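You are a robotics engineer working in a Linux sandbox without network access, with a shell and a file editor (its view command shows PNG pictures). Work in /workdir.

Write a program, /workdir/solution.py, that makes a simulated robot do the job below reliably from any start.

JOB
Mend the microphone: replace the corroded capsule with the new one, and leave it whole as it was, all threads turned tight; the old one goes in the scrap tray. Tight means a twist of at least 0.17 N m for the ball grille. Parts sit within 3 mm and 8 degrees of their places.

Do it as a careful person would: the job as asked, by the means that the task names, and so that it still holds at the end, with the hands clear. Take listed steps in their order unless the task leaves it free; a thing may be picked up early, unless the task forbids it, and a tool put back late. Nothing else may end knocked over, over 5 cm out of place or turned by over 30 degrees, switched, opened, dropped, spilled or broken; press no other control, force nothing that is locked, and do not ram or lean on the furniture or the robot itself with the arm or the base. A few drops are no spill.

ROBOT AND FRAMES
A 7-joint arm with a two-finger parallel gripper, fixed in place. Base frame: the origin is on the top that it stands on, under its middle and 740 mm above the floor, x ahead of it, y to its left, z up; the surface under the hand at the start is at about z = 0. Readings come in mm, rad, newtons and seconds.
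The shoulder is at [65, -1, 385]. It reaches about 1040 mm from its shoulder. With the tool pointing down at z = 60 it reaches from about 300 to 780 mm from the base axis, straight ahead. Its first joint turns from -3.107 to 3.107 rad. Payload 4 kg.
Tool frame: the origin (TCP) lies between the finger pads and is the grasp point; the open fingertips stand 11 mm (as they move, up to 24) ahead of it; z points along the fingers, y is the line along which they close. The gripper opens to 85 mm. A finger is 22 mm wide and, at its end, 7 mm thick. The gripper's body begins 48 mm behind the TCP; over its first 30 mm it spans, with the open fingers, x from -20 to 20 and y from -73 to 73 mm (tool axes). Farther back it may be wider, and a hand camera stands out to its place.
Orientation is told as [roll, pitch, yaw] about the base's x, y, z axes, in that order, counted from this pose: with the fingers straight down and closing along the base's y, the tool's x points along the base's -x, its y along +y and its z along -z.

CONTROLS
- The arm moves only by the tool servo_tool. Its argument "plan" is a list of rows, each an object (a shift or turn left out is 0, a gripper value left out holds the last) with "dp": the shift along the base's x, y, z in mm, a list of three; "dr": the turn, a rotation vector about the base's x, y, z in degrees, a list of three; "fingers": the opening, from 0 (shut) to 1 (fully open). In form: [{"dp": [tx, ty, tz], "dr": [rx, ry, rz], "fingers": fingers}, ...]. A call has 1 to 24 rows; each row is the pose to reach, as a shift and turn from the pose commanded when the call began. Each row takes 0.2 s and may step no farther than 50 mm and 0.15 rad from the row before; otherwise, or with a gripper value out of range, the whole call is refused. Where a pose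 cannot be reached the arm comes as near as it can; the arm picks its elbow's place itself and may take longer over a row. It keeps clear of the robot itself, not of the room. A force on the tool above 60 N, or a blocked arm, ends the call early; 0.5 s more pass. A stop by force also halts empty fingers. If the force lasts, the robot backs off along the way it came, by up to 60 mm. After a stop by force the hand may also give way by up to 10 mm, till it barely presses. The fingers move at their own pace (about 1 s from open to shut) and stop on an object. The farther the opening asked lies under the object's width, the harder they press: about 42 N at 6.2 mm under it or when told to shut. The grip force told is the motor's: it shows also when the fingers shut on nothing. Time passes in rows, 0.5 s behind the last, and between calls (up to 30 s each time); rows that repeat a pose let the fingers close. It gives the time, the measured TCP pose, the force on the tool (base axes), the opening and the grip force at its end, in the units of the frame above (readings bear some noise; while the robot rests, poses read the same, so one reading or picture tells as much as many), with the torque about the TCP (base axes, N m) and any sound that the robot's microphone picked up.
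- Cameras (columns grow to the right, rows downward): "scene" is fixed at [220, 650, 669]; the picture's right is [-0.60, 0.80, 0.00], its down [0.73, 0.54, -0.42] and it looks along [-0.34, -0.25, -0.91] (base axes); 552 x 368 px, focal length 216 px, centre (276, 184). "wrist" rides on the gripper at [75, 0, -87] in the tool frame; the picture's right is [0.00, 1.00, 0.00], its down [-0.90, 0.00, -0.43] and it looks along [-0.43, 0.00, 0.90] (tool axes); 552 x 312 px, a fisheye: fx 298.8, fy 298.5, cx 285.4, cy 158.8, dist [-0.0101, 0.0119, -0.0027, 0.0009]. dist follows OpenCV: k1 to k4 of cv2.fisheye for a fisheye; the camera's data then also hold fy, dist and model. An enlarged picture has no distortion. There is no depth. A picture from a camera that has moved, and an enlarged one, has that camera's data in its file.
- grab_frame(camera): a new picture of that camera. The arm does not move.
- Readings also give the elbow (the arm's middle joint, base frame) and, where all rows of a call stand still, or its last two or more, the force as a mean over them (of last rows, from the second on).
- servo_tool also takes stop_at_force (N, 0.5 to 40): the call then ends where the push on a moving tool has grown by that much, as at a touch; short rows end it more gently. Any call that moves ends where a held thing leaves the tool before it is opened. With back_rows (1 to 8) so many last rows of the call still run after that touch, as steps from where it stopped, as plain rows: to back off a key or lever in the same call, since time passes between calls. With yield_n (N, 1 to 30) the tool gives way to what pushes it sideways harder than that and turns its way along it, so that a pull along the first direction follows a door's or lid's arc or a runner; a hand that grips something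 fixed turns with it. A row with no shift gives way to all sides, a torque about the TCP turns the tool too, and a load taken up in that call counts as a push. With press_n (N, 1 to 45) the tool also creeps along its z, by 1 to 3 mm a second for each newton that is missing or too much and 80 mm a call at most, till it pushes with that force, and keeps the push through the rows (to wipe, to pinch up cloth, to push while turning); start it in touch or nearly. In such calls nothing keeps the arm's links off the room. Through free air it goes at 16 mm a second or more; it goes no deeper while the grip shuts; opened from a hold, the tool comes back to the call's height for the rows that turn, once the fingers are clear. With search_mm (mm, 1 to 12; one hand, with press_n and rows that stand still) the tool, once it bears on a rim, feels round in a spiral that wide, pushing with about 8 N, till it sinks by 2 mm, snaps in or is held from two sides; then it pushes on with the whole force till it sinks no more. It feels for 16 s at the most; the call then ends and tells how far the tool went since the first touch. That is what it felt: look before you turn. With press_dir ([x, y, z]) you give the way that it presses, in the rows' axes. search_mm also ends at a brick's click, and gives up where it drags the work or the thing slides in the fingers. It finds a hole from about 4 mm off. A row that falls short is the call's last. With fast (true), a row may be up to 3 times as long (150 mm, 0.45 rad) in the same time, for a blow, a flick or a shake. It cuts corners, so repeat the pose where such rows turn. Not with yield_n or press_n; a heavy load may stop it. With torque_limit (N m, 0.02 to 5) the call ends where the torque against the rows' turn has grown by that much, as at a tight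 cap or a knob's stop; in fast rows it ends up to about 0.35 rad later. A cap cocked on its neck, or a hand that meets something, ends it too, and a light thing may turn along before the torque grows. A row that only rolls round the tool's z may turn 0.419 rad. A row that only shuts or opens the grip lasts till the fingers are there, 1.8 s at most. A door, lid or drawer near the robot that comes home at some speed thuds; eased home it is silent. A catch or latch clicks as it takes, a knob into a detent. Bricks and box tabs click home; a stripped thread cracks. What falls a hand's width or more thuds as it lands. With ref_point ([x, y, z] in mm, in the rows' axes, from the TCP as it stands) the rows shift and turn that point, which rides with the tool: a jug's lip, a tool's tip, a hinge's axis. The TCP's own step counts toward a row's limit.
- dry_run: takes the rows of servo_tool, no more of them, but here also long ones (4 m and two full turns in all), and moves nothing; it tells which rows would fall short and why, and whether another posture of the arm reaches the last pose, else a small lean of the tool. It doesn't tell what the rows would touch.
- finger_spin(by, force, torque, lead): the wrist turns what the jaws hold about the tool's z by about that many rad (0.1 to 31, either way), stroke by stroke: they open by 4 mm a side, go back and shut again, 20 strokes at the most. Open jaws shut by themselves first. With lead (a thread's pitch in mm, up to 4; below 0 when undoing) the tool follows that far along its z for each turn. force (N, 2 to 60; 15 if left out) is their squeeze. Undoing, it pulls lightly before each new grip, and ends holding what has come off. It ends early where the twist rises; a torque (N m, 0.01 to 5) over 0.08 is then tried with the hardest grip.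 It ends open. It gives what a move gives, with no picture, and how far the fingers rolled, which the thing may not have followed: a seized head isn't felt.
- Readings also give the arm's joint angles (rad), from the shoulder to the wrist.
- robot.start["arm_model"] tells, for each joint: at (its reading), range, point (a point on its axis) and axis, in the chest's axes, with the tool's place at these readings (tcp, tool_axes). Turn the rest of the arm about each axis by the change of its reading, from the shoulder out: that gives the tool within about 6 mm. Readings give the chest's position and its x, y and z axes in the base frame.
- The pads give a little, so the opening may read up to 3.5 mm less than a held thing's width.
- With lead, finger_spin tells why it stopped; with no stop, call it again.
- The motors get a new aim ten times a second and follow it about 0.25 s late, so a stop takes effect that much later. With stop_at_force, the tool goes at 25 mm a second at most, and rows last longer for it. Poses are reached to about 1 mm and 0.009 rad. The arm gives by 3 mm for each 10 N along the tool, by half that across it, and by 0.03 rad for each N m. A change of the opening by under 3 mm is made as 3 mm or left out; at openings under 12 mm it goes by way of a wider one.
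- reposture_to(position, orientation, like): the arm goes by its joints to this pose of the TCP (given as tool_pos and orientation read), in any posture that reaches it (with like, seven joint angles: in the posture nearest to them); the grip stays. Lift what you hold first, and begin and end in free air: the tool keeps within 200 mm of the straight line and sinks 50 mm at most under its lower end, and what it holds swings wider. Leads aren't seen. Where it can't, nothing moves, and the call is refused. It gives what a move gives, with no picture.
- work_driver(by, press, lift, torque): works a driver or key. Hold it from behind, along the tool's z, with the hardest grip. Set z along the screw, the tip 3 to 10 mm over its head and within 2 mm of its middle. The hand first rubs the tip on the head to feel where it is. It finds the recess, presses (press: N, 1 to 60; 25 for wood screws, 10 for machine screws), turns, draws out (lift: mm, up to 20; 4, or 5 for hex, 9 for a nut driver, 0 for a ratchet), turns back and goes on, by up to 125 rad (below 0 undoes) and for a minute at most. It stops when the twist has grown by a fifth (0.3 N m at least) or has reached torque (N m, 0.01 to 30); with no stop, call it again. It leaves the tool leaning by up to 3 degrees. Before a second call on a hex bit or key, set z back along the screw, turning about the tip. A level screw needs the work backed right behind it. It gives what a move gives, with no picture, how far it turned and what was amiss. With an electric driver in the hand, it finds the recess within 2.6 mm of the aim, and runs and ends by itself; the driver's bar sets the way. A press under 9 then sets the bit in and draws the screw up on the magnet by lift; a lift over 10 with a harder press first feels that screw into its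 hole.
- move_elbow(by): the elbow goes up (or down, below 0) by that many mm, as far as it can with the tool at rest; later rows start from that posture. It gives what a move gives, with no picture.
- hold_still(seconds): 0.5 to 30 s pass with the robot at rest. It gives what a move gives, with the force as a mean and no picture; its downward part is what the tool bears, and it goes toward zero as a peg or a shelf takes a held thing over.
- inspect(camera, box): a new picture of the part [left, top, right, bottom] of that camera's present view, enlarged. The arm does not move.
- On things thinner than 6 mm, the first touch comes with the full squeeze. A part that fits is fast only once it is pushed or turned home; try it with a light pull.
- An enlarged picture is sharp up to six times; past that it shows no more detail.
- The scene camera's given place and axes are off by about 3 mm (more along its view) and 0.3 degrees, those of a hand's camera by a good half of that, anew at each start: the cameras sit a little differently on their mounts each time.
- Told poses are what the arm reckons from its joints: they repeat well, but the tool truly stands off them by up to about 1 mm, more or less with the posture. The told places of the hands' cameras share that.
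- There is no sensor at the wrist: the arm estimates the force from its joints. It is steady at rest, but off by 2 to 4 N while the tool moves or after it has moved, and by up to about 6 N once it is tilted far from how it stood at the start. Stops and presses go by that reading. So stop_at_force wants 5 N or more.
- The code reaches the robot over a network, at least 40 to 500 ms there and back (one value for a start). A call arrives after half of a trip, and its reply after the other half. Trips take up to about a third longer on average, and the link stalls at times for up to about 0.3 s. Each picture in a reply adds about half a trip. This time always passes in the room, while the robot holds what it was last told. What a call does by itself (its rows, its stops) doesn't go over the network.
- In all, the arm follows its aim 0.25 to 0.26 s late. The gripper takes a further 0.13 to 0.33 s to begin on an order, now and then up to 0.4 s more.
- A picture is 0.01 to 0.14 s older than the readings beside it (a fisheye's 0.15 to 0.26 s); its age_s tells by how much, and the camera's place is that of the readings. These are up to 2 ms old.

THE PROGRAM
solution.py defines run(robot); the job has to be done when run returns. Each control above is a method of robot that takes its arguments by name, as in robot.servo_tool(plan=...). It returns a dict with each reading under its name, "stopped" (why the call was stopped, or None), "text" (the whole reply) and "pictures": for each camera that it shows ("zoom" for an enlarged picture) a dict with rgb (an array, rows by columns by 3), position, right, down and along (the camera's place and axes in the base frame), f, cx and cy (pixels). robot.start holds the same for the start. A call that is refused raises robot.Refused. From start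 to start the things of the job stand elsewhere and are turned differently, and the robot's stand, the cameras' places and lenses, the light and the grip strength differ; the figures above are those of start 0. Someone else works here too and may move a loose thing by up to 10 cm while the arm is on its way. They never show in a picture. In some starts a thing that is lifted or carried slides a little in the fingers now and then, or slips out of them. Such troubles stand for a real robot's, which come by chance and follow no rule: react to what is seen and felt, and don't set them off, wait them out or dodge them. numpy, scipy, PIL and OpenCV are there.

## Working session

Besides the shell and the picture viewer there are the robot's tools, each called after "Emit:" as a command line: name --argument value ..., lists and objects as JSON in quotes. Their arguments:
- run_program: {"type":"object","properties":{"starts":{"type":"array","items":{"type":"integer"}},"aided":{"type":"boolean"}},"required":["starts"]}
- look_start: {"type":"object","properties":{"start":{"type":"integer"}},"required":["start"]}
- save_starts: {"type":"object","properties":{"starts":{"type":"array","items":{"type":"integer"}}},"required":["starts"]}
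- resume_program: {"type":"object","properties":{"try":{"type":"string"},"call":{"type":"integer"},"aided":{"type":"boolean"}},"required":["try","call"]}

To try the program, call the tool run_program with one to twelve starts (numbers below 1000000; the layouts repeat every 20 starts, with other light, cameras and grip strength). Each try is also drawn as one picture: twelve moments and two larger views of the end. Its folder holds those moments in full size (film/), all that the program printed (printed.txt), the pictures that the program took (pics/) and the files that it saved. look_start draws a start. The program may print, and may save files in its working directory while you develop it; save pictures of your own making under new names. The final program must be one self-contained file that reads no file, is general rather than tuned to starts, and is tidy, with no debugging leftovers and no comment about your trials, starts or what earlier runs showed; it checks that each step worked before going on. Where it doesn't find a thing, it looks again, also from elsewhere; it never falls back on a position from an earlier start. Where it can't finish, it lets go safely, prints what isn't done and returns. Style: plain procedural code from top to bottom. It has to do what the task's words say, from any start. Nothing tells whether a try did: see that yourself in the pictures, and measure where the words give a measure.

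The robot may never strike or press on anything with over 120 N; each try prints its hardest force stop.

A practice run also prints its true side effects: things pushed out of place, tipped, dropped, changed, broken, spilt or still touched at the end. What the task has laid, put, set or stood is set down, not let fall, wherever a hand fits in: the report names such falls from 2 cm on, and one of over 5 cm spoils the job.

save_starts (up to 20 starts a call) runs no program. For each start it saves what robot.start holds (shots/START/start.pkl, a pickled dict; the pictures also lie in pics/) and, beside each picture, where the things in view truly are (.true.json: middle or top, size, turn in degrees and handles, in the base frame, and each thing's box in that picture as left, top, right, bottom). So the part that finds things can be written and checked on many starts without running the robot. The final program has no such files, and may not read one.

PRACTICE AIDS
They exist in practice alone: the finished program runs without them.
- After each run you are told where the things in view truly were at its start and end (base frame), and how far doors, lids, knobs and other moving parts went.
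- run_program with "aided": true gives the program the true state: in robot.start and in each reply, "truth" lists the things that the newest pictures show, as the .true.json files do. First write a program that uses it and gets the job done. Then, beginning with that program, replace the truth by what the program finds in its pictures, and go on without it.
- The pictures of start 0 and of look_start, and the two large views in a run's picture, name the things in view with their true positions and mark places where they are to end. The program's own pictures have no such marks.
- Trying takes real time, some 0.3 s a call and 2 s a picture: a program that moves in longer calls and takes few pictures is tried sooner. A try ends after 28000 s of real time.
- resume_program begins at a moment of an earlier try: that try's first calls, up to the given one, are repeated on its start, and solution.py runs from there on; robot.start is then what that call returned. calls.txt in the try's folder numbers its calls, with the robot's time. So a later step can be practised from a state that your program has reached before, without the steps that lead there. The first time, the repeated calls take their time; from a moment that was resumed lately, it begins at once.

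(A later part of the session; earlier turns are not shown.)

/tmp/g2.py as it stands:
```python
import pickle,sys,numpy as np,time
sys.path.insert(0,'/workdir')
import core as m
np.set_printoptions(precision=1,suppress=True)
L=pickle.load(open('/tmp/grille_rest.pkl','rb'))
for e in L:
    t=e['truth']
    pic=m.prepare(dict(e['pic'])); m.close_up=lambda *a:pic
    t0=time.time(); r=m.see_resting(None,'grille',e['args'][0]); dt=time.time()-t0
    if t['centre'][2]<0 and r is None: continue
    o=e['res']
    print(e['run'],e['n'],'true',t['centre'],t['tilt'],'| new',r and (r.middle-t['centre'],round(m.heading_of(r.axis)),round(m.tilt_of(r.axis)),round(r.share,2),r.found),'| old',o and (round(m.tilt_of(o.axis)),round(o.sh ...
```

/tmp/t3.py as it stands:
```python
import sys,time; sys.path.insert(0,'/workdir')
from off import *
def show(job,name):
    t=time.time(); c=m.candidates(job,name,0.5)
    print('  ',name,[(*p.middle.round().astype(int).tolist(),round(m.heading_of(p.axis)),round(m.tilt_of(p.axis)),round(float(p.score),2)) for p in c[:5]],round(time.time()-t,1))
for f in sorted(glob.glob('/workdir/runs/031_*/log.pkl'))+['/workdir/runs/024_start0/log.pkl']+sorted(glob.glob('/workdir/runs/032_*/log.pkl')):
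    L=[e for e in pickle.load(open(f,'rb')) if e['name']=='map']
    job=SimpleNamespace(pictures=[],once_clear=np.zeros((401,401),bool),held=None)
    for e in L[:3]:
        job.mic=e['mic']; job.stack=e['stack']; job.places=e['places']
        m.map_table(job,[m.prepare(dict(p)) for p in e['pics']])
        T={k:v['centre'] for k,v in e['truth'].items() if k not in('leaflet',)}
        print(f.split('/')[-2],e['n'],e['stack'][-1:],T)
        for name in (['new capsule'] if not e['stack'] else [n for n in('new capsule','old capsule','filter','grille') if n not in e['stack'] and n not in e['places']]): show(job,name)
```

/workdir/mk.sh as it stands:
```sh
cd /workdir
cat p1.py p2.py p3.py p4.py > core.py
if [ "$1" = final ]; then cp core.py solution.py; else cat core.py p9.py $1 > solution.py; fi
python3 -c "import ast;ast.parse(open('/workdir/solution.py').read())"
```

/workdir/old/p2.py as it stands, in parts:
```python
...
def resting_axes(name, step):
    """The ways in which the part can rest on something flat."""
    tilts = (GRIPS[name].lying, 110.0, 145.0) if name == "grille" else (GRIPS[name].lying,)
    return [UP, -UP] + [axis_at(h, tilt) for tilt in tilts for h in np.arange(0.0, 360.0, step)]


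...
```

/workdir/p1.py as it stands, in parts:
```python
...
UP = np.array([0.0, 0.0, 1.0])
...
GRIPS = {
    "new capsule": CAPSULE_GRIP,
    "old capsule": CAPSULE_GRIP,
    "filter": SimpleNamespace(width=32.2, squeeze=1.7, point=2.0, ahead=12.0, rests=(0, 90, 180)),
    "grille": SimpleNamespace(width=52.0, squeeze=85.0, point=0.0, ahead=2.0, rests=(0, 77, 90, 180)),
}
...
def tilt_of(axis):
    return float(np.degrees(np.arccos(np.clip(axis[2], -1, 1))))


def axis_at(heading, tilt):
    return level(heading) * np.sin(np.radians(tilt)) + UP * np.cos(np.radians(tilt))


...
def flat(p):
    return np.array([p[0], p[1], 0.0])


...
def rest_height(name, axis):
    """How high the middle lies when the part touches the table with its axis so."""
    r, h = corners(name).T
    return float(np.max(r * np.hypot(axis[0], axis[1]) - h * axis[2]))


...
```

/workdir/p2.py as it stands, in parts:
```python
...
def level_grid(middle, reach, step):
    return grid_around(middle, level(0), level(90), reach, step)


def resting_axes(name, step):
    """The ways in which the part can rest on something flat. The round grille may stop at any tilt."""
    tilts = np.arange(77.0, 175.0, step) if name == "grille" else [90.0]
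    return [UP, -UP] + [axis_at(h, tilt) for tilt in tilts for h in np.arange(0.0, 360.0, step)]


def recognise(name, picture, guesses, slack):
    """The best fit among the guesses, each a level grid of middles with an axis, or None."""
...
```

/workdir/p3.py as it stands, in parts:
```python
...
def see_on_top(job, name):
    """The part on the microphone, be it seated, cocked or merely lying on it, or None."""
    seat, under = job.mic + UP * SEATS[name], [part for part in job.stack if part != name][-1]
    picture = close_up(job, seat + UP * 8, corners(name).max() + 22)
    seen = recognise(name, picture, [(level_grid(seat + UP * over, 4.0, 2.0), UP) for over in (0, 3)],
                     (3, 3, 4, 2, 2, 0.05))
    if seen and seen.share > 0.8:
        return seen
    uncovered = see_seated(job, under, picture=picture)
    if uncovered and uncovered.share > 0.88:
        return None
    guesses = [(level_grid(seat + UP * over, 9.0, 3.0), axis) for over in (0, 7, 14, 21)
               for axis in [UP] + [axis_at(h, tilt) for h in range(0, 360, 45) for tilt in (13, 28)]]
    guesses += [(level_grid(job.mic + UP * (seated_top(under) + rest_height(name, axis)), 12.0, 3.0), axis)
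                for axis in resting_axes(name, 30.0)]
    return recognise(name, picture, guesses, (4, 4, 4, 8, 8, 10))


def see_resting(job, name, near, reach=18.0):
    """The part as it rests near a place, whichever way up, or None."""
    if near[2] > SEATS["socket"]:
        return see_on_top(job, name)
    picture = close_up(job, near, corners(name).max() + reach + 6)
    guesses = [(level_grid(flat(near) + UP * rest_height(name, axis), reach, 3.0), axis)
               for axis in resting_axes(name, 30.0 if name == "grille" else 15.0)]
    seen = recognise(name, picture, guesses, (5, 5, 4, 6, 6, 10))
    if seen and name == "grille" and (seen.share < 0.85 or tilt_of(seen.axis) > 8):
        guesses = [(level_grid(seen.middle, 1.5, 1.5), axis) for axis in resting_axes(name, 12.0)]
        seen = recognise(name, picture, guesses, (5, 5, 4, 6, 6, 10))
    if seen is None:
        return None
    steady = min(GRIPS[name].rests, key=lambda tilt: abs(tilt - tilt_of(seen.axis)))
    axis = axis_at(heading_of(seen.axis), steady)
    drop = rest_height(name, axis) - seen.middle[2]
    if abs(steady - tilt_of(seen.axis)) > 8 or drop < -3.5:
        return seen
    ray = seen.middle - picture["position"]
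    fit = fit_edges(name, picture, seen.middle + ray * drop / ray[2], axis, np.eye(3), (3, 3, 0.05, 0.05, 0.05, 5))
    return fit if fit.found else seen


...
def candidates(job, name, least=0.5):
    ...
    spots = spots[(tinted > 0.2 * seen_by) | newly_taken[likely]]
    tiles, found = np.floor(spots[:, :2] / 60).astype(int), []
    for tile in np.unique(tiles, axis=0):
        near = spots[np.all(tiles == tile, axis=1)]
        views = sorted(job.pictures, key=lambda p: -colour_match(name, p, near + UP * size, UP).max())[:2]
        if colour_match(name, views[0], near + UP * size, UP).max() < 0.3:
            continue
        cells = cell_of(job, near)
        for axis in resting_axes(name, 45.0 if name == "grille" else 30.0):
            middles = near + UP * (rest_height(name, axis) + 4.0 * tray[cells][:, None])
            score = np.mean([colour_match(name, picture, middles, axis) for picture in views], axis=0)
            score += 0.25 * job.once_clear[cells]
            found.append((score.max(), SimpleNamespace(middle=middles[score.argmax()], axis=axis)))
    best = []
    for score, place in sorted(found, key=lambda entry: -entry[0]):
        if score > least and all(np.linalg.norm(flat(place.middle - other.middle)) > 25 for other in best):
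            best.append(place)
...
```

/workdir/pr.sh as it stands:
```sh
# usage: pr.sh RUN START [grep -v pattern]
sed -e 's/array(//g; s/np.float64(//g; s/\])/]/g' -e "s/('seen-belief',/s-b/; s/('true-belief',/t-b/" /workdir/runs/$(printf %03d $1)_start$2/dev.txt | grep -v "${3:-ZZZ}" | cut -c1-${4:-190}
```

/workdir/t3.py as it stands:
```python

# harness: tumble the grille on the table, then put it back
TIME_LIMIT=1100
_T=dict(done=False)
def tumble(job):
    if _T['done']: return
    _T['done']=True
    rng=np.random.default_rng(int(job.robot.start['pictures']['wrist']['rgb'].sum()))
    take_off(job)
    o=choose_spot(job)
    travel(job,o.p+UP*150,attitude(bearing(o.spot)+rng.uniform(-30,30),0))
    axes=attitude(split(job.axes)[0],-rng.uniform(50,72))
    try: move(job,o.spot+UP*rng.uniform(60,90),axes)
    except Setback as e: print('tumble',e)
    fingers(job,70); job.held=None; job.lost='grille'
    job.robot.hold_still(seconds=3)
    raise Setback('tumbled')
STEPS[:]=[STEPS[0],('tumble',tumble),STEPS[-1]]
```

```bash
cd /workdir; python3 - <<'E'
def sub(f,a,b):
    s=open(f).read(); assert s.count(a)==1,(f,a,s.count(a)); open(f,'w').write(s.replace(a,b))
sub('p1.py','rests=(0, 77, 90, 180)','rests=(0, 77, 90, 107, 122, 145, 164, 180)')
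sub('p2.py','''    """The ways in which the part can rest on something flat. The round grille may stop at any tilt."""
    tilts = np.arange(77.0, 175.0, step) if name == "grille" else [90.0]
    return [UP, -UP] + [axis_at(h, tilt) for tilt in tilts for h in np.arange(0.0, 360.0, step)]
''','''    """The ways in which the part can rest on something flat."""
    return [UP, -UP] + [axis_at(h, tilt) for tilt in GRIPS[name].rests[1:-1] for h in range(0, 360, step)]
''')
sub('p3.py','''    if seen and name == "grille" and (seen.share < 0.85 or tilt_of(seen.axis) > 8):
        guesses = [(level_grid(seen.middle, 1.5, 1.5), axis) for axis in resting_axes(name, 12.0)]
        seen = recognise(name, picture, guesses, (5, 5, 4, 6, 6, 10))
''','')
sub('p3.py','''    guesses = [(level_grid(flat(near) + UP * rest_height(name, axis), reach, 3.0), axis)
               for axis in resting_axes(name, 30.0 if name == "grille" else 15.0)]
''','''    guesses = [(level_grid(flat(near) + UP * rest_height(name, axis), reach, 3.0), axis)
               for axis in resting_axes(name, 15)]
''')
sub('p3.py','resting_axes(name, 30.0)]','resting_axes(name, 30)]')
sub('p3.py','resting_axes(name, 45.0 if name == "grille" else 30.0)','resting_axes(name, 60 if name == "grille" else 30)')
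E
sh mk.sh; python3 /tmp/g2.py | sed 's/np.True_/T/; s/array//; s/054_start//'
```

```text
1005 64 true [1.0, 421.0, 26.0] 107 | new (([ 2.7, -0.2,  0.1]), 51, 107, 0.88, T) | old (107, 0.81) 4.1s
1005 68 true [1.0, 421.0, 26.0] 107 | new (([ 2.7, -0.3,  0.1]), 51, 107, 0.84, T) | old (107, 0.83) 4.0s
1005 94 true [28.0, 585.0, 26.0] 77 | new (([ 2.5, -0.5,  0.1]), -175, 77, 0.83, T) | old (77, 0.83) 4.0s
1005 118 true [26.0, 575.0, 27.0] 0 | new (([ 1.8, -0.8, -0. ]), -80, 0, 0.92, T) | old (0, 0.92) 4.1s
1008 61 true [19.0, 285.0, 26.0] 107 | new (([-0.7,  1.4,  0.1]), 69, 107, 0.92, T) | old (108, 0.93) 3.5s
1008 67 true [19.0, 285.0, 26.0] 107 | new (([-0.5,  0.9,  0.1]), 69, 107, 0.83, T) | old (108, 0.91) 3.4s
1008 90 true [26.0, 546.0, 25.0] 77 | new (([-1.8, -0.1,  1.1]), 179, 77, 0.88, T) | old (77, 0.88) 3.0s
1008 94 true [26.0, 546.0, 25.0] 77 | new (([-1.9,  0.5,  1.1]), 179, 77, 0.86, T) | old (77, 0.86) 2.9s
1008 117 true [26.0, 550.0, 27.0] 0 | new (([-1.6,  0.3,  0. ]), -91, 0, 0.88, T) | old (0, 0.88) 2.9s
1012 64 true [532.0, 288.0, 27.0] 145 | new (([ 0.3,  1.7, -0. ]), 90, 145, 0.84, T) | old (148, 0.8) 3.0s
1012 70 true [532.0, 288.0, 27.0] 145 | new (([-0.2,  1.8, -0. ]), 91, 145, 0.87, T) | old (148, 0.8) 2.8s
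1012 94 true [588.0, 70.0, 27.0] 164 | new (([-0.1,  1.2, -0.2]), -72, 164, 0.73, T) | old (163, 0.93) 2.8s
1012 100 true [588.0, 70.0, 27.0] 164 | new (([ 0.5,  0.7, -0.2]), -70, 164, 0.9, T) | old (163, 0.94) 3.9s
1012 123 true [600.0, -5.0, 27.0] 145 | new None | old None 3.9s
1012 138 true [600.0, -5.0, 27.0] 145 | new (([ 1.2,  1.9, -0. ]), 24, 145, 0.94, T) | old (146, 0.9) 2.9s
1012 144 true [600.0, -5.0, 27.0] 145 | new (([ 1.4,  1.2, -0. ]), 23, 145, 0.86, T) | old (144, 0.9) 2.8s
1012 168 true [591.0, 78.0, 27.0] 180 | new (([ 0.8, -0.3, -0. ]), -141, 180, 0.65, T) | old (180, 0.65) 2.8s
1012 191 true [563.0, 68.0, 26.0] 90 | new (([ 0.6, -0.2, -0. ]), -128, 90, 0.84, T) | old (90, 0.82) 2.7s
1012 195 true [563.0, 68.0, 26.0] 90 | new (([ 0.4, -0.7, -0. ]), -129, 90, 0.77, T) | old (90, 0.83) 2.8s
1012 219 true [559.0, 76.0, 27.0] 0 | new (([0.3, 0.4, 0. ]), 175, 0, 0.9, T) | old (0, 0.9) 2.6s
1014 63 true [476.0, 232.0, 26.0] 107 | new (([-0.6,  0. ,  0.1]), -167, 107, 0.84, T) | old (106, 0.85) 3.1s
1014 68 true [476.0, 232.0, 26.0] 107 | new (([-0.3, -0. ,  0.1]), -166, 107, 0.74, T) | old (106, 0.86) 3.7s
1014 91 true [530.0, 229.0, 27.0] 164 | new None | old None 3.9s
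1014 108 true [530.0, 229.0, 27.0] 164 | new (([-0.3,  0. , -0.2]), -80, 164, 0.87, T) | old (164, 0.99) 4.0s
1014 113 true [530.0, 229.0, 27.0] 164 | new (([-0.2, -0.4, -0.2]), -82, 164, 0.82, T) | old (164, 0.94) 3.5s
1014 136 true [535.0, 270.0, 27.0] 164 | new (([ 0.1, -0.1, -0.2]), -83, 164, 0.89, T) | old (163, 0.95) 4.1s
1014 142 true [535.0, 270.0, 27.0] 164 | new (([-0.2,  0.3, -0.2]), -84, 164, 0.89, T) | old (163, 0.92) 4.0s
1014 164 true [518.0, 237.0, 25.0] 77 | new (([ 0. , -0.2,  1.1]), -77, 77, 0.88, T) | old (77, 0.88) 3.0s
1014 188 true [503.0, 252.0, 27.0] 0 | new (([-0.7, -1. ,  0. ]), -147, 0, 0.9, T) | old (0, 0.9) 3.1s
1017 64 true [40.0, 522.0, 27.0] 145 | new (([ 0.7, -0.1, -0. ]), 68, 145, 0.87, T) | old (145, 0.93) 2.7s
1017 70 true [40.0, 522.0, 27.0] 145 | new (([ 0.3, -0.9, -0. ]), 68, 145, 0.92, T) | old (145, 0.9) 3.2s
1017 94 true [27.0, 515.0, 27.0] 164 | new (([-0.1, -0.2, -0.2]), -63, 164, 0.78, T) | old (163, 0.96) 3.2s
1017 100 true [27.0, 515.0, 27.0] 164 | new (([-0.3, -0.9, -0.2]), -66, 164, 0.79, T) | old (164, 0.95) 2.9s
1017 123 true [27.0, 508.0, 27.0] 180 | new (([ 0.4, -0.5, -0. ]), 10, 180, 0.82, T) | old (180, 0.83) 2.9s
1017 147 true [29.0, 544.0, 26.0] 90 | new (([ 0.6, -0.3, -0. ]), -162, 90, 0.9, T) | old (90, 0.9) 3.3s
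1017 151 true [29.0, 544.0, 26.0] 90 | new (([ 0.5, -0.4, -0. ]), -162, 90, 0.9, T) | old (77, 0.67) 4.0s
1017 158 true [29.0, 544.0, 26.0] 90 | new (([-0.5, -0.9, -0. ]), -162, 90, 0.88, T) | old None 3.9s
1017 174 true [29.0, 544.0, 26.0] 90 | new (([-0.2, -0.5, -0. ]), -162, 90, 0.91, T) | old None 4.0s
1017 180 true [29.0, 544.0, 26.0] 90 | new (([-7.6, -3.7,  0.1]), -161, 77, 0.67, T) | old (77, 0.67) 3.7s
1017 186 true [29.0, 544.0, 26.0] 90 | new (([ 0.9, -0.4, -0. ]), -162, 90, 0.92, T) | old (77, 0.58) 4.0s
1017 190 true [29.0, 544.0, 26.0] 90 | new (([ 1.3, -0.8,  0.1]), -165, 107, 0.73, T) | old (90, 0.71) 3.8s
1017 196 true [29.0, 544.0, 26.0] 90 | new (([ 0.7, -0.5, -0. ]), -162, 90, 0.91, T) | old (90, 0.91) 3.7s
1017 218 true [25.0, 509.0, 27.0] 0 | new (([-0.1, -0.9,  0. ]), -90, 0, 0.93, T) | old (0, 0.93) 3.3s
1018 62 true [98.0, 438.0, 26.0] 90 | new (([-0.7,  2. , -0. ]), 99, 90, 0.81, T) | old (90, 0.8) 3.9s
1018 66 true [98.0, 438.0, 26.0] 90 | new (([-0.7,  2.4, -0. ]), 98, 90, 0.71, T) | old (90, 0.71) 4.1s
1018 91 true [74.0, 536.0, 27.0] 0 | new (([-0.7,  0.2, -0. ]), -91, 0, 0.89, T) | old (0, 0.89) 4.3s
1061 63 true [581.0, 53.0, 26.0] 122 | new (([-0. , -0.8,  0.3]), 49, 122, 0.91, T) | old (122, 0.88) 3.6s
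1061 68 true [581.0, 53.0, 26.0] 122 | new (([-0.3, -0.2,  0.3]), 50, 122, 0.89, T) | old (151, 0.7) 3.3s
1061 74 true [581.0, 53.0, 26.0] 122 | new (([-0.7, -1.9,  0.3]), 50, 122, 0.85, T) | old (121, 0.91) 3.4s
1061 80 true [581.0, 53.0, 26.0] 122 | new (([-0.5, -0.8,  0.3]), 50, 122, 0.91, T) | old (137, 0.66) 3.4s
1061 86 true [581.0, 53.0, 26.0] 122 | new (([-0.1, -0.6,  0.3]), 49, 122, 0.93, T) | old (137, 0.66) 3.4s
1061 92 true [581.0, 53.0, 26.0] 122 | new (([-0.5, -1.9,  0.3]), 50, 122, 0.84, T) | old (121, 0.9) 3.2s
1061 98 true [581.0, 53.0, 26.0] 122 | new (([-0. , -0.6,  0.3]), 49, 122, 0.91, T) | old (150, 0.67) 3.4s
1061 104 true [581.0, 53.0, 26.0] 122 | new (([-0.6, -1.9,  0.3]), 50, 122, 0.86, T) | old (121, 0.9) 3.9s
1061 110 true [581.0, 53.0, 26.0] 122 | new (([-0.1, -0.7,  0.3]), 49, 122, 0.89, T) | old (126, 0.75) 3.6s
1061 137 true [570.0, -127.0, 26.0] 90 | new (([-0.6,  0.1,  0. ]), -120, 90, 0.85, T) | old (90, 0.85) 3.6s
1061 141 true [570.0, -127.0, 26.0] 90 | new (([-0.6,  0. ,  0. ]), -120, 90, 0.84, T) | old (90, 0.84) 3.2s
1061 164 true [576.0, -126.0, 27.0] 0 | new (([-0.1, -0.8, -0. ]), 169, 0, 0.96, T) | old (0, 0.96) 3.2s
```

```bash
cd /workdir; python3 - <<'E'
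s=open('t3.py').read()
s=s.replace("rng.uniform(60,90)","rng.uniform(80,95)")
open('t3.py','w').write(s)
E
sh mk.sh t3.py
```

```text
(no output)
```

Emit:
run_program --starts '[1002,1017,1012,1027,1049,1059]' --aided true

```text
start 1002: the program ran to its end; ended at 625 s after 215 calls; force stops 0; side effects: none; picture: runs/055_start1002/film.png
truly, at the start (base frame, mm): new capsule middle [478.0, 108.0, 12.0], turned -50.0 degrees; ball grille middle [509.0, 226.0, 145.0], turned -135.0 degrees; scrap tray top [661.0, 244.0, 4.0], turned -54.0 degrees; leaflet middle [732.0, 11.0, 133.0], turned -145.0 degrees
truly, at the end (base frame, mm): new capsule middle [369.0, 16.0, 12.0], turned 40.0 degrees; ball grille middle [509.0, 226.0, 145.0], turned 168.0 degrees; scrap tray top [661.0, 244.0, 4.0], turned -54.0 degrees; scrap tray middle [661.0, 244.0, 11.0], turned -54.0 degrees; leaflet middle [732.0, 11.0, 133.0], turned -145.0 degrees
Setback: tumbled. | The grille holds a twist of 0.50 N m. | The microphone is mended. | cpu 114

start 1017: the program ran to its end; ended at 568 s after 177 calls; force stops 0; side effects: none; picture: runs/055_start1017/film.png
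truly, at the start (base frame, mm): new capsule middle [275.0, 466.0, 12.0], turned 50.0 degrees; ball grille middle [150.0, 470.0, 145.0], turned -90.0 degrees; scrap tray top [239.0, 643.0, 4.0], turned -103.0 degrees
truly, at the end (base frame, mm): new capsule middle [275.0, 466.0, 12.0], turned 50.0 degrees; ball grille middle [150.0, 470.0, 145.0], turned 41.0 degrees; scrap tray top [239.0, 643.0, 4.0], turned -103.0 degrees; scrap tray middle [239.0, 643.0, 11.0], turned -103.0 degrees; leaflet middle [505.0, 486.0, 133.0], turned -101.0 degrees
Setback: tumbled. | Setback: the grille is no longer in the fingers. | The grille holds a twist of 0.56 N m. | The microphone is mended. | cpu 133

start 1012: the program ran to its end; ended at 612 s after 201 calls; force stops 0; side effects: none; picture: runs/055_start1012/film.png
truly, at the start (base frame, mm): new capsule middle [493.0, 167.0, 12.0], turned -163.0 degrees; ball grille middle [580.0, 200.0, 145.0], turned 0.0 degrees; scrap tray top [424.0, 304.0, 4.0], turned 39.0 degrees; scrap tray middle [424.0, 304.0, 11.0], turned 39.0 degrees
truly, at the end (base frame, mm): new capsule middle [493.0, 167.0, 12.0], turned -163.0 degrees; ball grille middle [580.0, 200.0, 145.0], turned -75.0 degrees; scrap tray top [422.0, 306.0, 4.0], turned 41.0 degrees; scrap tray middle [422.0, 306.0, 11.0], turned 41.0 degrees; leaflet middle [672.0, 564.0, 133.0], turned 6.0 degrees
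Setback: tumbled. | Setback: the grille is no longer in the fingers. | The grille holds a twist of 0.53 N m. | The microphone is mended. | cpu 123

start 1027: the program ran to its end; ended at 546 s after 159 calls; force stops 0; side effects: none; picture: runs/055_start1027/film.png
truly, at the start (base frame, mm): new capsule middle [126.0, 548.0, 12.0], turned 10.0 degrees; ball grille middle [200.0, 570.0, 145.0], turned -90.0 degrees; scrap tray top [253.0, 424.0, 4.0], turned 43.0 degrees
truly, at the end (base frame, mm): new capsule middle [126.0, 548.0, 12.0], turned 10.0 degrees; ball grille middle [200.0, 570.0, 145.0], turned 106.0 degrees; scrap tray top [244.0, 402.0, 4.0], turned 49.0 degrees; scrap tray middle [244.0, 402.0, 11.0], turned 49.0 degrees; leaflet middle [537.0, 502.0, 133.0], turned -87.0 degrees
Setback: tumbled. | The grille holds a twist of 0.52 N m. | The microphone is mended. | cpu 79

start 1049: the program ran to its end; ended at 457 s after 141 calls; force stops 0; side effects: none; picture: runs/055_start1049/film.png
truly, at the start (base frame, mm): new capsule middle [191.0, 660.0, 12.0], turned -7.0 degrees; ball grille middle [100.0, 570.0, 145.0], turned -90.0 degrees; scrap tray top [125.0, 826.0, 4.0], turned -122.0 degrees
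truly, at the end (base frame, mm): new capsule middle [191.0, 660.0, 12.0], turned -7.0 degrees; ball grille middle [100.0, 570.0, 145.0], turned 108.0 degrees; scrap tray top [125.0, 826.0, 4.0], turned -122.0 degrees; scrap tray middle [125.0, 826.0, 11.0], turned -122.0 degrees
Setback: tumbled. | The grille holds a twist of 0.56 N m. | The microphone is mended. | cpu 76

start 1059: the program ran to its end; ended at 545 s after 164 calls; force stops 0; side effects: none; picture: runs/055_start1059/film.png
truly, at the start (base frame, mm): new capsule middle [145.0, 413.0, 12.0], turned 26.0 degrees; ball grille middle [100.0, 520.0, 145.0], turned -90.0 degrees; scrap tray top [196.0, 541.0, 4.0], turned 99.0 degrees
truly, at the end (base frame, mm): new capsule middle [145.0, 413.0, 12.0], turned 26.0 degrees; ball grille middle [100.0, 520.0, 145.0], turned 100.0 degrees; scrap tray top [196.0, 541.0, 4.0], turned 99.0 degrees; scrap tray middle [196.0, 541.0, 11.0], turned 99.0 degrees; leaflet middle [381.0, 520.0, 133.0], turned -93.0 degrees
Setback: tumbled. | The grille holds a twist of 0.54 N m. | The microphone is mended. | cpu 82
```

```bash
cd /workdir; for s in 1017 1012 1027; do echo == $s; sh pr.sh 55 $s "room#" | cut -c1-200 | sed -n '10,60p'; done
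```

```text
== 1017
   spot [ 70. 599.   0.] 89 0 10.2
Setback: tumbled.
#43 t179 withdraw [] q [ 1.9  1.4  0.2  2.1 -0.3 -1.5 -0.3]
   #46 t201 reposture_to  |   [154.6, 498.2, 366.4] [-0.9, 0.0, 0.5] 70.7
#47 t202 take_stock [] q [ 1.3  0.5 -0.1  1.5  0.   1.2  2.3]
   seated#50 filter [150.  469.1 143. ] tilt 0.0 sh 1.00 | true ([150.0, 470.0, 143.0], 0)
   top#50 grille None | true ([-123.0, 635.0, 26.0], 90)
   top#51 filter [150.  469.6 143.8] tilt 0.5 sh 1.00 | true ([150.0, 470.0, 143.0], 0)
#51 t208 survey [] q [ 1.6  0.6  0.3  1.6 -0.2  1.   0.2]
   tray [238.8 639.3   0. ]
   cand grille [([-126.0, 634.0, 26.0], -120, 107), ([224.0, 704.0, 30.0], 0, 90), ([294.0, 684.0, 30.0], 180, 77)]
#60 t224 pick_up ['grille'] q [ 1.6  0.5  0.4  1.5 -0.2  1.2 -2.2]
   grip grille turn None bearing 106
   grip grille any (150, -20, 76.6451843041213, 2.5, 5.3)) bearing 106
   rest#66 grille [-123.6  634.1   26. ] tilt 90.0 sh 0.79 | true ([-123.0, 635.0, 26.0], 90)
   grip grille turn None bearing 106
   grip grille any (42, 0, 69.99999999999997, 2.5, 3.2)) bearing 106
   rest#72 grille [-122.4  634.7   26. ] tilt 90.0 sh 0.89 | true ([-123.0, 635.0, 26.0], 90)
   held#79 grille w 51.5 s-b [-0.1, -0.8,  1.4], 'turn 0.0') t-b [ 0.8, -0.9, -0.2], 'tilt', 90, 90)
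#80 t292 set_down [] q [ 1.9  1.2  0.1  0.9 -0.1  1.  -1.1]
   spot [ 24. 509.   0.] 184 -13 12.7
   held#86 grille w 51.5 s-b [-2.3, -0.7, 12.1], 'turn -0.0') t-b [ 0. , -0.5,  8.2], 'tilt', 77, 77)
#90 t307 pick_up ['grille'] q [ 1.1  1.1 -0.7  1.6  0.5  0.7  1.3]
   grip grille turn (4, -39, 70.00000000000003, 2.5, 3.7)) bearing 94
   rest#97 grille [ 23.1 513.8  26.1] tilt 77.0 sh 0.90 | true ([22.0, 515.0, 26.0], 77)
   held#103 grille w 51.2 s-b [-1.4, -1. ,  0.7], 'turn 0.0') t-b [-0.7, -1.4,  0. ], 'tilt', 77, 78)
   #105 t335 servo_tool stopped in row 3: the held thing left the tool; the commanded pose is now the measured one |   [19.4, 510.4, 43.4] [0.7, -0.1, -1.4] 0.0
Setback: the grille is no longer in the fingers.
#105 t335 withdraw [] q [ 1.9  1.2 -0.2  1.4  0.9  1.1 -2.6]
#108 t341 take_stock [] q [ 1.3  0.6 -0.6  1.4  0.3  1.3 -1.9]
   seated#111 filter [150.6 469.3 143. ] tilt 0.0 sh 1.00 | true ([150.0, 470.0, 143.0], 0)
   top#111 grille None | true ([-49.0, 522.0, 27.0], 0)
   top#112 filter [150.  469.6 144. ] tilt 0.5 sh 1.00 | true ([150.0, 470.0, 143.0], 0)
#112 t345 survey [] q [ 0.9  0.7 -0.9  1.6  0.6  1.1 -0.5]
   tray [239.4 638.7   0. ]
   cand grille [([-46.0, 519.0, 26.0], -60, 122), ([-66.0, 544.0, 26.0], 120, 77), ([274.0, 599.0, 30.0], -120, 77)]
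#121 t362 pick_up ['grille'] q [ 0.7  0.9 -1.5  1.5  0.9  1.6  1.6]
   grip grille turn None bearing 102
   grip grille any (120, 0, 70.0, 2.5, 1.0)) bearing 102
   rest#126 grille [-49.3 521.3  27. ] tilt 0.0 sh 0.93 | true ([-49.0, 522.0, 27.0], 0)
   grip grille straight (102, 0, 70.00009928740467, 2.5, 0.8)) bearing 102
   rest#130 grille [-49.2 521.1  27. ] tilt 0.0 sh 0.95 | true ([-49.0, 522.0, 27.0], 0)
   held#135 grille w 51.2 s-b [ 0.8, -0.5,  2.2], 'turn 0.0') t-b [ 1.6, -0.5,  0.7], 'tilt', 0, 0)
#136 t418 bring_over [] q [ 1.4  1.1 -0.7  1.5  0.9  0.8 -0.7]
   held#141 grille w 51.2 s-b [ 0.7, -0.6,  2.2], 'turn 0.0') t-b [ 1.7, -0.8,  0.7], 'tilt', 0, 1)
   held#147 grille w 51.2 s-b [ 0.7, -0.7,  2.2], 'turn 0.0') t-b [ 1.9, -0.9,  0.7], 'tilt', 0, 0)
   sink over 3.7 [150.4 467.7 150.6] [0.6, 0.2, 0.9]
   top#153 grille [149.5 468.9 147.5] tilt 0.7 sh 0.98 | true ([150.0, 470.0, 148.0], 0)
   top#156 grille [149.4 469.  147.5] tilt 0.7 sh 0.98 | true ([150.0, 470.0, 148.0], 0)
#162 t449 screw_on [] q [ 1.3  0.7 -0.1  1.7  0.1  0.7 -0.1]
   #163 t504 finger_spin  |  10.996 [150.5, 470.1, 150.0] [1.4, 0.3, 0.5] 75.2
== 1012
   spot [576. 316.   0.] 32 0 8.0
Setback: tumbled.
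#40 t182 withdraw [] q [ 0.8  1.1  0.3  2.1 -0.1 -1.  -0.3]
#42 t191 take_stock [] q [ 0.5  0.8 -0.   1.   0.   1.4 -0.1]
   seated#45 filter [580.6 201.1 143. ] tilt 0.0 sh 1.00 | true ([580.0, 200.0, 143.0], 0)
   top#45 grille None | true ([545.0, 109.0, 26.0], 107)
   top#46 filter [581.1 201.4 144.5] tilt 0.4 sh 1.00 | true ([580.0, 200.0, 143.0], 0)
#46 t194 survey [] q [ 0.4  0.7 -0.   1.3  0.   1.1 -0. ]
   tray [424.1 306.7   0. ]
   cand grille [([546.0, 111.0, 27.0], 0, 0), ([361.0, 301.0, 30.0], -60, 77), ([411.0, 246.0, 31.0], 0, 0)]
#55 t212 pick_up ['grille'] q [ 0.1  0.7 -0.6  1.2  0.4  1.4  2.1]
   grip grille straight (298, 0, 70.0, 2.5, 1.6)) bearing 13
   rest#61 grille [545.3 110.2  26.1] tilt 107.0 sh 0.87 | true ([545.0, 109.0, 26.0], 107)
   grip grille turn None bearing 13
   grip grille any (300, 0, 74.81409407812288, 2.5, 4.6)) bearing 13
   rest#66 grille [545.4 109.9  26.1] tilt 107.0 sh 0.85 | true ([545.0, 109.0, 26.0], 107)
   held#73 grille w 51.9 s-b [ 0.4, -0.2,  3.4], 'turn 0.0') t-b [3.8, 1.4, 0.4], 'tilt', 107, 103)
#74 t280 set_down [] q [ 0.3  0.9  0.2  1.7 -0.3  0.5 -1. ]
   spot [621.  76.   0.] 23 0 10.9
   not bare [620.5  75.6   0. ]
#78 t286 survey [] q [ 0.   1.  -0.2  1.4  0.2  0.8  0.1]
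   #83 t297 servo_tool stopped in row 7: the held thing left the tool; the commanded pose is now the measured one | thud  [580.5, 200.6, 329.8] [1.2, 0.2, -2.3] 38.1
Setback: the grille is no longer in the fingers.
#83 t297 withdraw [] q [ 0.1  0.7 -0.5  1.2  0.4  1.4  1.3]
   #84 t298 servo_tool  | thud  [580.5, 200.6, 329.8] [1.1, 0.2, -2.2] 0.0
#84 t298 take_stock [] q [ 0.1  0.7 -0.5  1.2  0.4  1.4  1.3]
   seated#87 filter [581.2 201.5 143. ] tilt 0.0 sh 1.00 | true ([581.0, 200.0, 143.0], 0)
   top#87 grille None | true ([665.0, 205.0, 26.0], 77)
   top#88 filter [581.7 201.7 144.3] tilt 0.5 sh 1.00 | true ([581.0, 200.0, 143.0], 0)
#88 t303 survey [] q [ 0.3  0.7 -0.2  1.3  0.1  1.1 -0.1]
   tray [424.1 306.6   0. ]
   cand grille [([666.0, 201.0, 27.0], 0, 0), ([351.0, 306.0, 26.0], -60, 107), ([406.0, 246.0, 31.0], 0, 0)]
#97 t320 pick_up ['grille'] q [ 0.   0.8 -0.7  1.2  0.5  1.4  2. ]
   grip grille straight (48, 0, 70.0, 2.5, 3.7)) bearing 18
   rest#102 grille [665.6 206.8  26.1] tilt 77.0 sh 0.90 | true ([665.0, 205.0, 26.0], 77)
   grip grille turn None bearing 19
   grip grille any (413, 0, 78.64846385280023, 2.5, 6.6)) bearing 19
   rest#107 grille [665.5 206.6  26.1] tilt 77.0 sh 0.89 | true ([665.0, 205.0, 26.0], 77)
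   held#112 grille w 59.6 s-b [-0.4, -0.3,  4.3], 'turn 0.0') t-b [ 3.1, -2. , -0.2], 'tilt', 77, 81)
#113 t381 set_down [] q [ 0.2  1.2 -0.3  1.   0.3  1.   0.4]
   spot [591. 331.   0.] 92 0 9.9
   held#120 grille w 59.6 s-b [-0.2, -0.1, -1. ], 'turn 0.0') t-b [ 3.3, -2.2, -4.4], 'tilt', 77, 81)
#124 t396 pick_up ['grille'] q [ 0.4  1.1 -0.4  1.1  0.4  1.   0.8]
   grip grille turn (317, -38, 70.00000000000003, 2.5, 3.5)) bearing 32
   rest#130 grille [582.8 338.2  26. ] tilt 90.0 sh 0.85 | true ([583.0, 337.0, 26.0], 90)
   grip grille turn (311, -45, 70.0, 2.5, 6.2)) bearing 33
   rest#134 grille [582.6 338.3  26. ] tilt 90.0 sh 0.89 | true ([583.0, 337.0, 26.0], 90)
   held#139 grille w 51.7 s-b [-0.2,  0.3,  1.7], 'turn -0.0') t-b [1.5, 1.1, 1.6], 'tilt', 90, 90)
#140 t426 set_down [] q [ 1.2  1.4  0.7  1.1  0.1  1.  -1.9]
   spot [591. 346.   0.] -57 45 10.4
   held#146 grille w 51.7 s-b [0.2, 0.3, 1.2], 'turn -0.0') t-b [1.5, 1.7, 0.5], 'tilt', 0, 1)
== 1027
   spot [329. 565.   0.] 65 0 8.3
Setback: tumbled.
#42 t201 withdraw [] q [ 1.9  1.3  0.6  2.  -0.5 -0.8 -0.7]
#44 t211 take_stock [] q [ 1.2  0.8  0.2  0.8 -0.1  1.5 -0.3]
   seated#47 filter [199.3 570.3 143. ] tilt 0.0 sh 1.00 | true ([200.0, 570.0, 143.0], 0)
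   top#47 grille None | true ([264.0, 519.0, 26.0], 107)
   top#48 filter [199.4 570.6 143.8] tilt 0.4 sh 1.00 | true ([200.0, 570.0, 143.0], 0)
#48 t215 survey [] q [ 1.3  0.8  0.   1.2 -0.   1.2  0. ]
   tray [242.4 402.3   0. ]
   cand grille [([264.0, 520.0, 27.0], 0, 0), ([234.0, 590.0, 27.0], 0, 0), ([279.0, 370.0, 26.0], 120, 107)]
#57 t236 pick_up ['grille'] q [ 1.6  0.8  0.6  1.1 -0.4  1.4 -2.1]
   grip grille straight None bearing 69
   grip grille any (384, 20, 70.0, 2.5, 5.7)) bearing 69
   rest#62 grille [264.2 519.3  26.1] tilt 107.0 sh 0.90 | true ([264.0, 519.0, 26.0], 107)
   grip grille turn None bearing 69
   grip grille any (27, 20, 69.99999999999999, 2.5, 5.7)) bearing 69
   rest#67 grille [264.5 519.5  26.1] tilt 107.0 sh 0.88 | true ([264.0, 519.0, 26.0], 107)
   held#74 grille w 50.8 s-b [ 0.4, -0.6,  1.7], 'turn -0.0') t-b [-0.6, -0.2,  0.4], 'tilt', 107, 107)
#75 t303 set_down [] q [ 1.1  1.2  0.1  1.  -0.3  1.2 -0.4]
   spot [359. 475.   0.] 118 -10 15.7
   held#81 grille w 50.8 s-b [ 0.2, -0.5,  1.9], 'turn -0.0') t-b [-0.6, -0.3,  0.6], 'tilt', 77, 77)
#85 t323 pick_up ['grille'] q [ 0.8  1.  -0.3  1.5  0.1  0.6  1.1]
   grip grille turn (118, 39, 69.99999999999999, 2.5, 5.1)) bearing 58
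   rest#91 grille [359.  475.2  26.1] tilt 77.0 sh 0.88 | true ([361.0, 474.0, 26.0], 77)
   held#98 grille w 50.4 s-b [ 0.4, -0.7,  1.4], 'turn 0.0') t-b [0. , 0.4, 0.1], 'tilt', 77, 81)
#99 t348 set_down [] q [1.3 1.4 0.1 0.8 0.4 1.5 0.7]
   spot [329. 535.   0.] 108 -38 6.6
   held#105 grille w 50.4 s-b [ 0.3, -0.7,  1.8], 'turn -0.0') t-b [ 0.9,  0.6, -0. ], 'tilt', 0, 4)
#109 t364 pick_up ['grille'] q [ 0.4  1.2 -0.7  1.7  0.1  0.1  1.2]
   grip grille straight (63, 0, 70.0, 2.5, 0.8)) bearing 63
   rest#115 grille [328.3 533.4  27. ] tilt 0.0 sh 0.94 | true ([329.0, 533.0, 27.0], 0)
   held#120 grille w 51.6 s-b [ 1.1, -0.6,  0.9], 'turn 0.0') t-b [1.8, 0.3, 0.3], 'tilt', 0, 0)
#121 t388 bring_over [] q [ 1.2  1.1  0.1  1.3 -0.1  0.8  0.1]
   held#125 grille w 51.6 s-b [ 1.1, -0.7,  0.9], 'turn 0.0') t-b [ 2. ,  0.7, -0.1], 'tilt', 0, 0)
   held#131 grille w 51.6 s-b [ 1.2, -0.6,  0.9], 'turn 0.0') t-b [1.7, 0.4, 0.5], 'tilt', 0, 0)
   sink over 3.5 [199.1 568.2 150.1] [0.0, 0.3, 1.3]
   top#136 grille [198.9 569.6 147.2] tilt 0.6 sh 0.96 | true ([200.0, 570.0, 148.0], 0)
   top#139 grille [198.9 569.7 147.6] tilt 0.6 sh 0.98 | true ([200.0, 570.0, 148.0], 0)
#144 t425 screw_on [] q [ 1.3  0.9  0.   1.3 -0.   0.9  0. ]
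   #145 t479 finger_spin  |  10.996 [199.3, 570.3, 149.5] [-0.8, -0.5, 1.1] 64.3
   #146 t523 finger_spin the twist at the wrist rose to the torque asked for |  7.47 [199.0, 571.2, 149.1] [-0.6, -0.6, 0.1] 64.0
   twist 0.52
   top#157 grille [199.  569.5 144.9] tilt 0.4 sh 0.98 | true ([200.0, 570.0, 145.0], 0)
The grille holds a twist of 0.52 N m.
#157 t542 withdraw [] q [ 1.2  0.8 -0.2  1.2  0.2  1.1 -0.1]
The microphone is mended.
cpu 79
```

```bash
cd /workdir; cat runs/051_start1014/printed.txt | head -20; grep -il "fall\|fell" runs/*/printed.txt | head; grep -H "HARNESS drops old\|old capsule is no longer" runs/*/dev.txt runs/*/printed.txt | cut -c1-140 | head -40
```

```text
HARNESS drops filter [-65. 114.  96.] | Setback: the filter is no longer in the fingers. | HARNESS drops old capsule [  1.  -0. 193.] | Setback: the old capsule is no longer in the fingers. | HARNESS drops new capsule [-56. 111.  97.] | Setback: the new capsule is no longer in the fingers. | HARNESS drops new capsule [  0.   2. 166.] | HARNESS drops grille [ 99. -80.  54.] | Setback: the grille is no longer in the fingers. | HARNESS drops grille [ 74. -62. 208.] | Setback: the grille is no longer in the fingers. | Setback: the fingers missed the grille. | Setback: the grille has turned in the fingers. | Setback: the grille could not be stood upright. | Setback: the grille could not be stood upright. | Stopped: the job is taking too long. | Not done: screw the grille tight. | cpu 274
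runs/010_start0/printed.txt
runs/026_start9/printed.txt
runs/028_start3/printed.txt
runs/031_start1/printed.txt
runs/031_start2/printed.txt
runs/031_start3/printed.txt
runs/031_start5/printed.txt
runs/031_start6/printed.txt
runs/031_start7/printed.txt
runs/032_start20/dev.txt:HARNESS drops old capsule [ -0.   0. 174.]
runs/032_start20/dev.txt:Setback: the old capsule is no longer in the fingers.
runs/032_start21/dev.txt:HARNESS drops old capsule [-95. 171. 145.]
runs/032_start21/dev.txt:Setback: the old capsule is no longer in the fingers.
runs/032_start22/dev.txt:HARNESS drops old capsule [  2.   0. 175.]
runs/032_start22/dev.txt:Setback: the old capsule is no longer in the fingers.
runs/032_start26/dev.txt:HARNESS drops old capsule [ -1.  -0. 194.]
runs/032_start26/dev.txt:Setback: the old capsule is no longer in the fingers.
runs/032_start26/dev.txt:Setback: the old capsule is no longer in the fingers.
runs/032_start27/dev.txt:HARNESS drops old capsule [ 21. -58. 194.]
runs/032_start27/dev.txt:Setback: the old capsule is no longer in the fingers.
runs/032_start29/dev.txt:HARNESS drops old capsule [-126.   -8.   47.]
runs/042_start20/dev.txt:HARNESS drops old capsule [ -0.   0. 184.]
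runs/042_start20/dev.txt:Setback: the old capsule is no longer in the fingers.
runs/042_start29/dev.txt:HARNESS drops old capsule [ -1.   1. 183.]
runs/042_start29/dev.txt:Setback: the old capsule is no longer in the fingers.
runs/051_start1005/dev.txt:HARNESS drops old capsule [ 59. 142.  97.]
runs/051_start1005/dev.txt:Setback: the old capsule is no longer in the fingers.
runs/051_start1008/dev.txt:HARNESS drops old capsule [  0.  -1. 157.]
runs/051_start1011/dev.txt:HARNESS drops old capsule [ -4.  -3. 169.]
runs/051_start1014/dev.txt:HARNESS drops old capsule [  1.  -0. 193.]
runs/051_start1014/dev.txt:Setback: the old capsule is no longer in the fingers.
runs/051_start1017/dev.txt:Setback: the old capsule is no longer in the fingers.
runs/051_start1017/dev.txt:Setback: the old capsule is no longer in the fingers.
runs/051_start1017/dev.txt:HARNESS drops old capsule [-122.  143.   44.]
runs/051_start1017/dev.txt:Setback: the old capsule is no longer in the fingers.
runs/051_start1017/dev.txt:Setback: the old capsule is no longer in the fingers.
runs/051_start1017/dev.txt:Setback: the old capsule is no longer in the fingers.
runs/051_start1017/dev.txt:Setback: the old capsule is no longer in the fingers.
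runs/051_start1017/dev.txt:Setback: the old capsule is no longer in the fingers.
runs/051_start1018/dev.txt:HARNESS drops old capsule [  1.  33. 183.]
runs/051_start1018/dev.txt:Setback: the old capsule is no longer in the fingers.
runs/051_start1027/dev.txt:HARNESS drops old capsule [ -0.  -1. 173.]
runs/051_start1027/dev.txt:Setback: the old capsule is no longer in the fingers.
runs/051_start1061/dev.txt:HARNESS drops old capsule [  1.   1. 193.]
runs/051_start1061/dev.txt:Setback: the old capsule is no longer in the fingers.
runs/051_start1061/dev.txt:Setback: the old capsule is no longer in the fingers.
runs/051_start1089/dev.txt:HARNESS drops old capsule [ 15. 133. 185.]
runs/051_start1089/dev.txt:Setback: the old capsule is no longer in the fingers.
runs/032_start21/printed.txt:HARNESS drops old capsule [-95. 171. 145.] | Setback: the old capsule is no longer in the fingers. | HARNESS dr
```

```bash
cd /workdir; grep -ih -o ".\{60\}\(fall\|fell\).\{100\}" runs/*/printed.txt | head -5; for r in "32 21" "32 29" "51 1005" "51 1017" "51 1089"; do echo == $r; sh pr.sh $r "room#" | grep -A22 "HARNESS drops old" | grep -i "old\|tray\|Setback" | cut -c1-170 | head -14; done
```

```text
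== 32 21
HARNESS drops old capsule [-95. 171. 145.]
Setback: the old capsule is no longer in the fingers.
   top#105 old capsule None | true ([461.0, 155.0, 16.0], 90)
   tray [481.7 165.5   0. ]
   cand old capsule [([616.0, -0.0, 18.0], 0, 0), ([546.0, 5.0, 18.0], 0, 0), ([556.0, -20.0, 18.0], 0, 0)]
#115 t288 pick_up ['old capsule'] q [ 0.3  0.6  0.6  1.4 -0.3  1.3 -2.1]
   grip old capsule any None bearing 0
   tray [481.3 166.9   0. ]
   cand old capsule [([546.0, 5.0, 18.0], 0, 0), ([606.0, 30.0, 12.0], -90, 90), ([551.0, 30.0, 12.0], -90, 90)]
   grip old capsule any None bearing 1
   tray [481.5 165.6   0. ]
   cand old capsule [([556.0, -20.0, 18.0], 0, 0), ([606.0, 30.0, 12.0], -90, 90), ([591.0, -30.0, 12.0], 0, 90)]
   grip old capsule any None bearing -2
   tray [481.5 167.    0. ]
== 32 29
HARNESS drops old capsule [-126.   -8.   47.]
   held#114 old capsule w 23.7 s-b [-2.1,  0.2,  9. ], 'turn -0.0') t-b [-3.1,  0.8,  8.4], 'tilt', 0, 0)
   tray [122.4 829.3   0. ]
#131 t344 pick_up ['old capsule'] q [ 1.2  0.8 -0.7  1.1  0.5  1.4  2. ]
   grip old capsule any (129, 0, 42.0, 2.5, 1.1)) bearing 99
   rest#136 old capsule [-27.3 564.3  18.5] tilt 0.0 sh 1.00 | true ([-26.0, 564.0, 19.0], 0)
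   held#140 old capsule w 24.1 s-b [0.2, 0.2, 0.1], 'turn -0.0') t-b [-1.2,  0.9, -0.3], 'tilt', 0, 0)
#141 t362 put_in_tray [] q [ 1.6  1.  -0.3  1.4  0.4  0.8  0.3]
Setback: the hand cannot get into the scrap tray.
   held#148 old capsule w 24.1 s-b [0.1, 0.2, 0.1], 'turn -0.0') t-b [-1.6,  0.4, -0.2], 'tilt', 0, 0)
   tray [122.  829.2   0. ]
#165 t400 pick_up ['old capsule'] q [ 1.2  0.8 -0.8  1.1  0.5  1.4  2. ]
   grip old capsule any (39, 0, 42.0, 2.5, 1.4)) bearing 99
   rest#170 old capsule [-25.9 564.5  18.5] tilt 0.0 sh 1.00 | true ([-25.0, 564.0, 19.0], 0)
== 51 1005
HARNESS drops old capsule [ 59. 142.  97.]
Setback: the old capsule is no longer in the fingers.
   top#111 old capsule None | true ([226.0, 699.0, 16.0], 90)
   tray [213.7 665.8   0. ]
   cand old capsule [([222.0, 690.0, 22.0], 0, 0), ([162.0, 485.0, 18.0], 0, 0), ([142.0, 550.0, 18.0], 0, 0)]
   rest#125 old capsule [228.5 697.4  11.9] tilt 90.0 sh 0.95 | true ([226.0, 699.0, 16.0], 90)
== 51 1017
HARNESS drops old capsule [-122.  143.   44.]
Setback: the old capsule is no longer in the fingers.
   top#255 old capsule None | true ([26.0, 621.0, 12.0], 90)
   tray [240.  640.2   0. ]
   cand old capsule [([25.0, 620.0, 12.0], -30, 90), ([155.0, 435.0, 18.0], 0, 0), ([140.0, 500.0, 18.0], 0, 0)]
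#264 t556 pick_up ['old capsule'] q [ 0.8  0.7 -1.   1.5  0.6  1.3  1.9]
   grip old capsule any (-30, 0, 41.800000000000004, 2.5, 2.1)) bearing 93
   rest#270 old capsule [ 26.4 619.4  11.9] tilt 90.0 sh 0.98 | true ([26.0, 621.0, 12.0], 90)
   grip old capsule any (-12, 0, 41.800000000000004, 2.5, 1.9)) bearing 93
   rest#274 old capsule [ 26.1 619.6  11.9] tilt 90.0 sh 0.99 | true ([26.0, 621.0, 12.0], 90)
   held#281 old capsule w 23.2 s-b [ 0.5, -1.1, -0. ], 'turn 0.0') t-b [-0.8, -1.3,  0.4], 'tilt', 90, 90)
#282 t596 put_in_tray [] q [ 1.6  1.1  0.   1.2 -0.   0.9 -1.8]
Setback: the hand cannot get into the scrap tray.
   held#289 old capsule w 23.2 s-b [ 0.2, -1.1,  0.3], 'turn -0.0') t-b [-0.4, -1.7,  0.1], 'tilt', 90, 90)
== 51 1089
HARNESS drops old capsule [ 15. 133. 185.]
Setback: the old capsule is no longer in the fingers.
   top#152 old capsule None | true ([109.0, 684.0, 12.0], 90)
   tray [125.4 822.5   0. ]
   cand old capsule [([110.0, 670.0, 18.0], 0, 0), ([110.0, 535.0, 18.0], 0, 0), ([105.0, 605.0, 18.0], 0, 0)]
#161 t367 pick_up ['old capsule'] q [ 1.2  0.8 -0.7  1.1  0.5  1.4  2.1]
   grip old capsule any (236, 0, 41.8, 2.5, 2.7)) bearing 86
   rest#166 old capsule [108.8 682.3  11.9] tilt 90.0 sh 0.99 | true ([109.0, 684.0, 12.0], 90)
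   grip old capsule any (80, 0, 41.79999999999999, 2.5, 1.4)) bearing 86
   rest#171 old capsule [109.4 682.8  11.9] tilt 90.0 sh 0.99 | true ([109.0, 684.0, 12.0], 90)
   held#179 old capsule w 23.6 s-b [ 0.8, -1. ,  0.7], 'turn -0.0') t-b [ 0.9, -1.1,  0.5], 'tilt', 90, 90)
#180 t407 put_in_tray [] q [ 1.5  1.3 -0.1  0.8  0.1  1.1 -0.2]
   held#186 old capsule w 23.6 s-b [ 0.5, -1. ,  1. ], 'turn -0.0') t-b [ 1.3, -1. ,  0.9], 'tilt', 120, 120)
   rest#195 old capsule [125.6 826.5  18.5] tilt 0.0 sh 0.91 | true ([125.0, 838.0, 16.0], 90)
```

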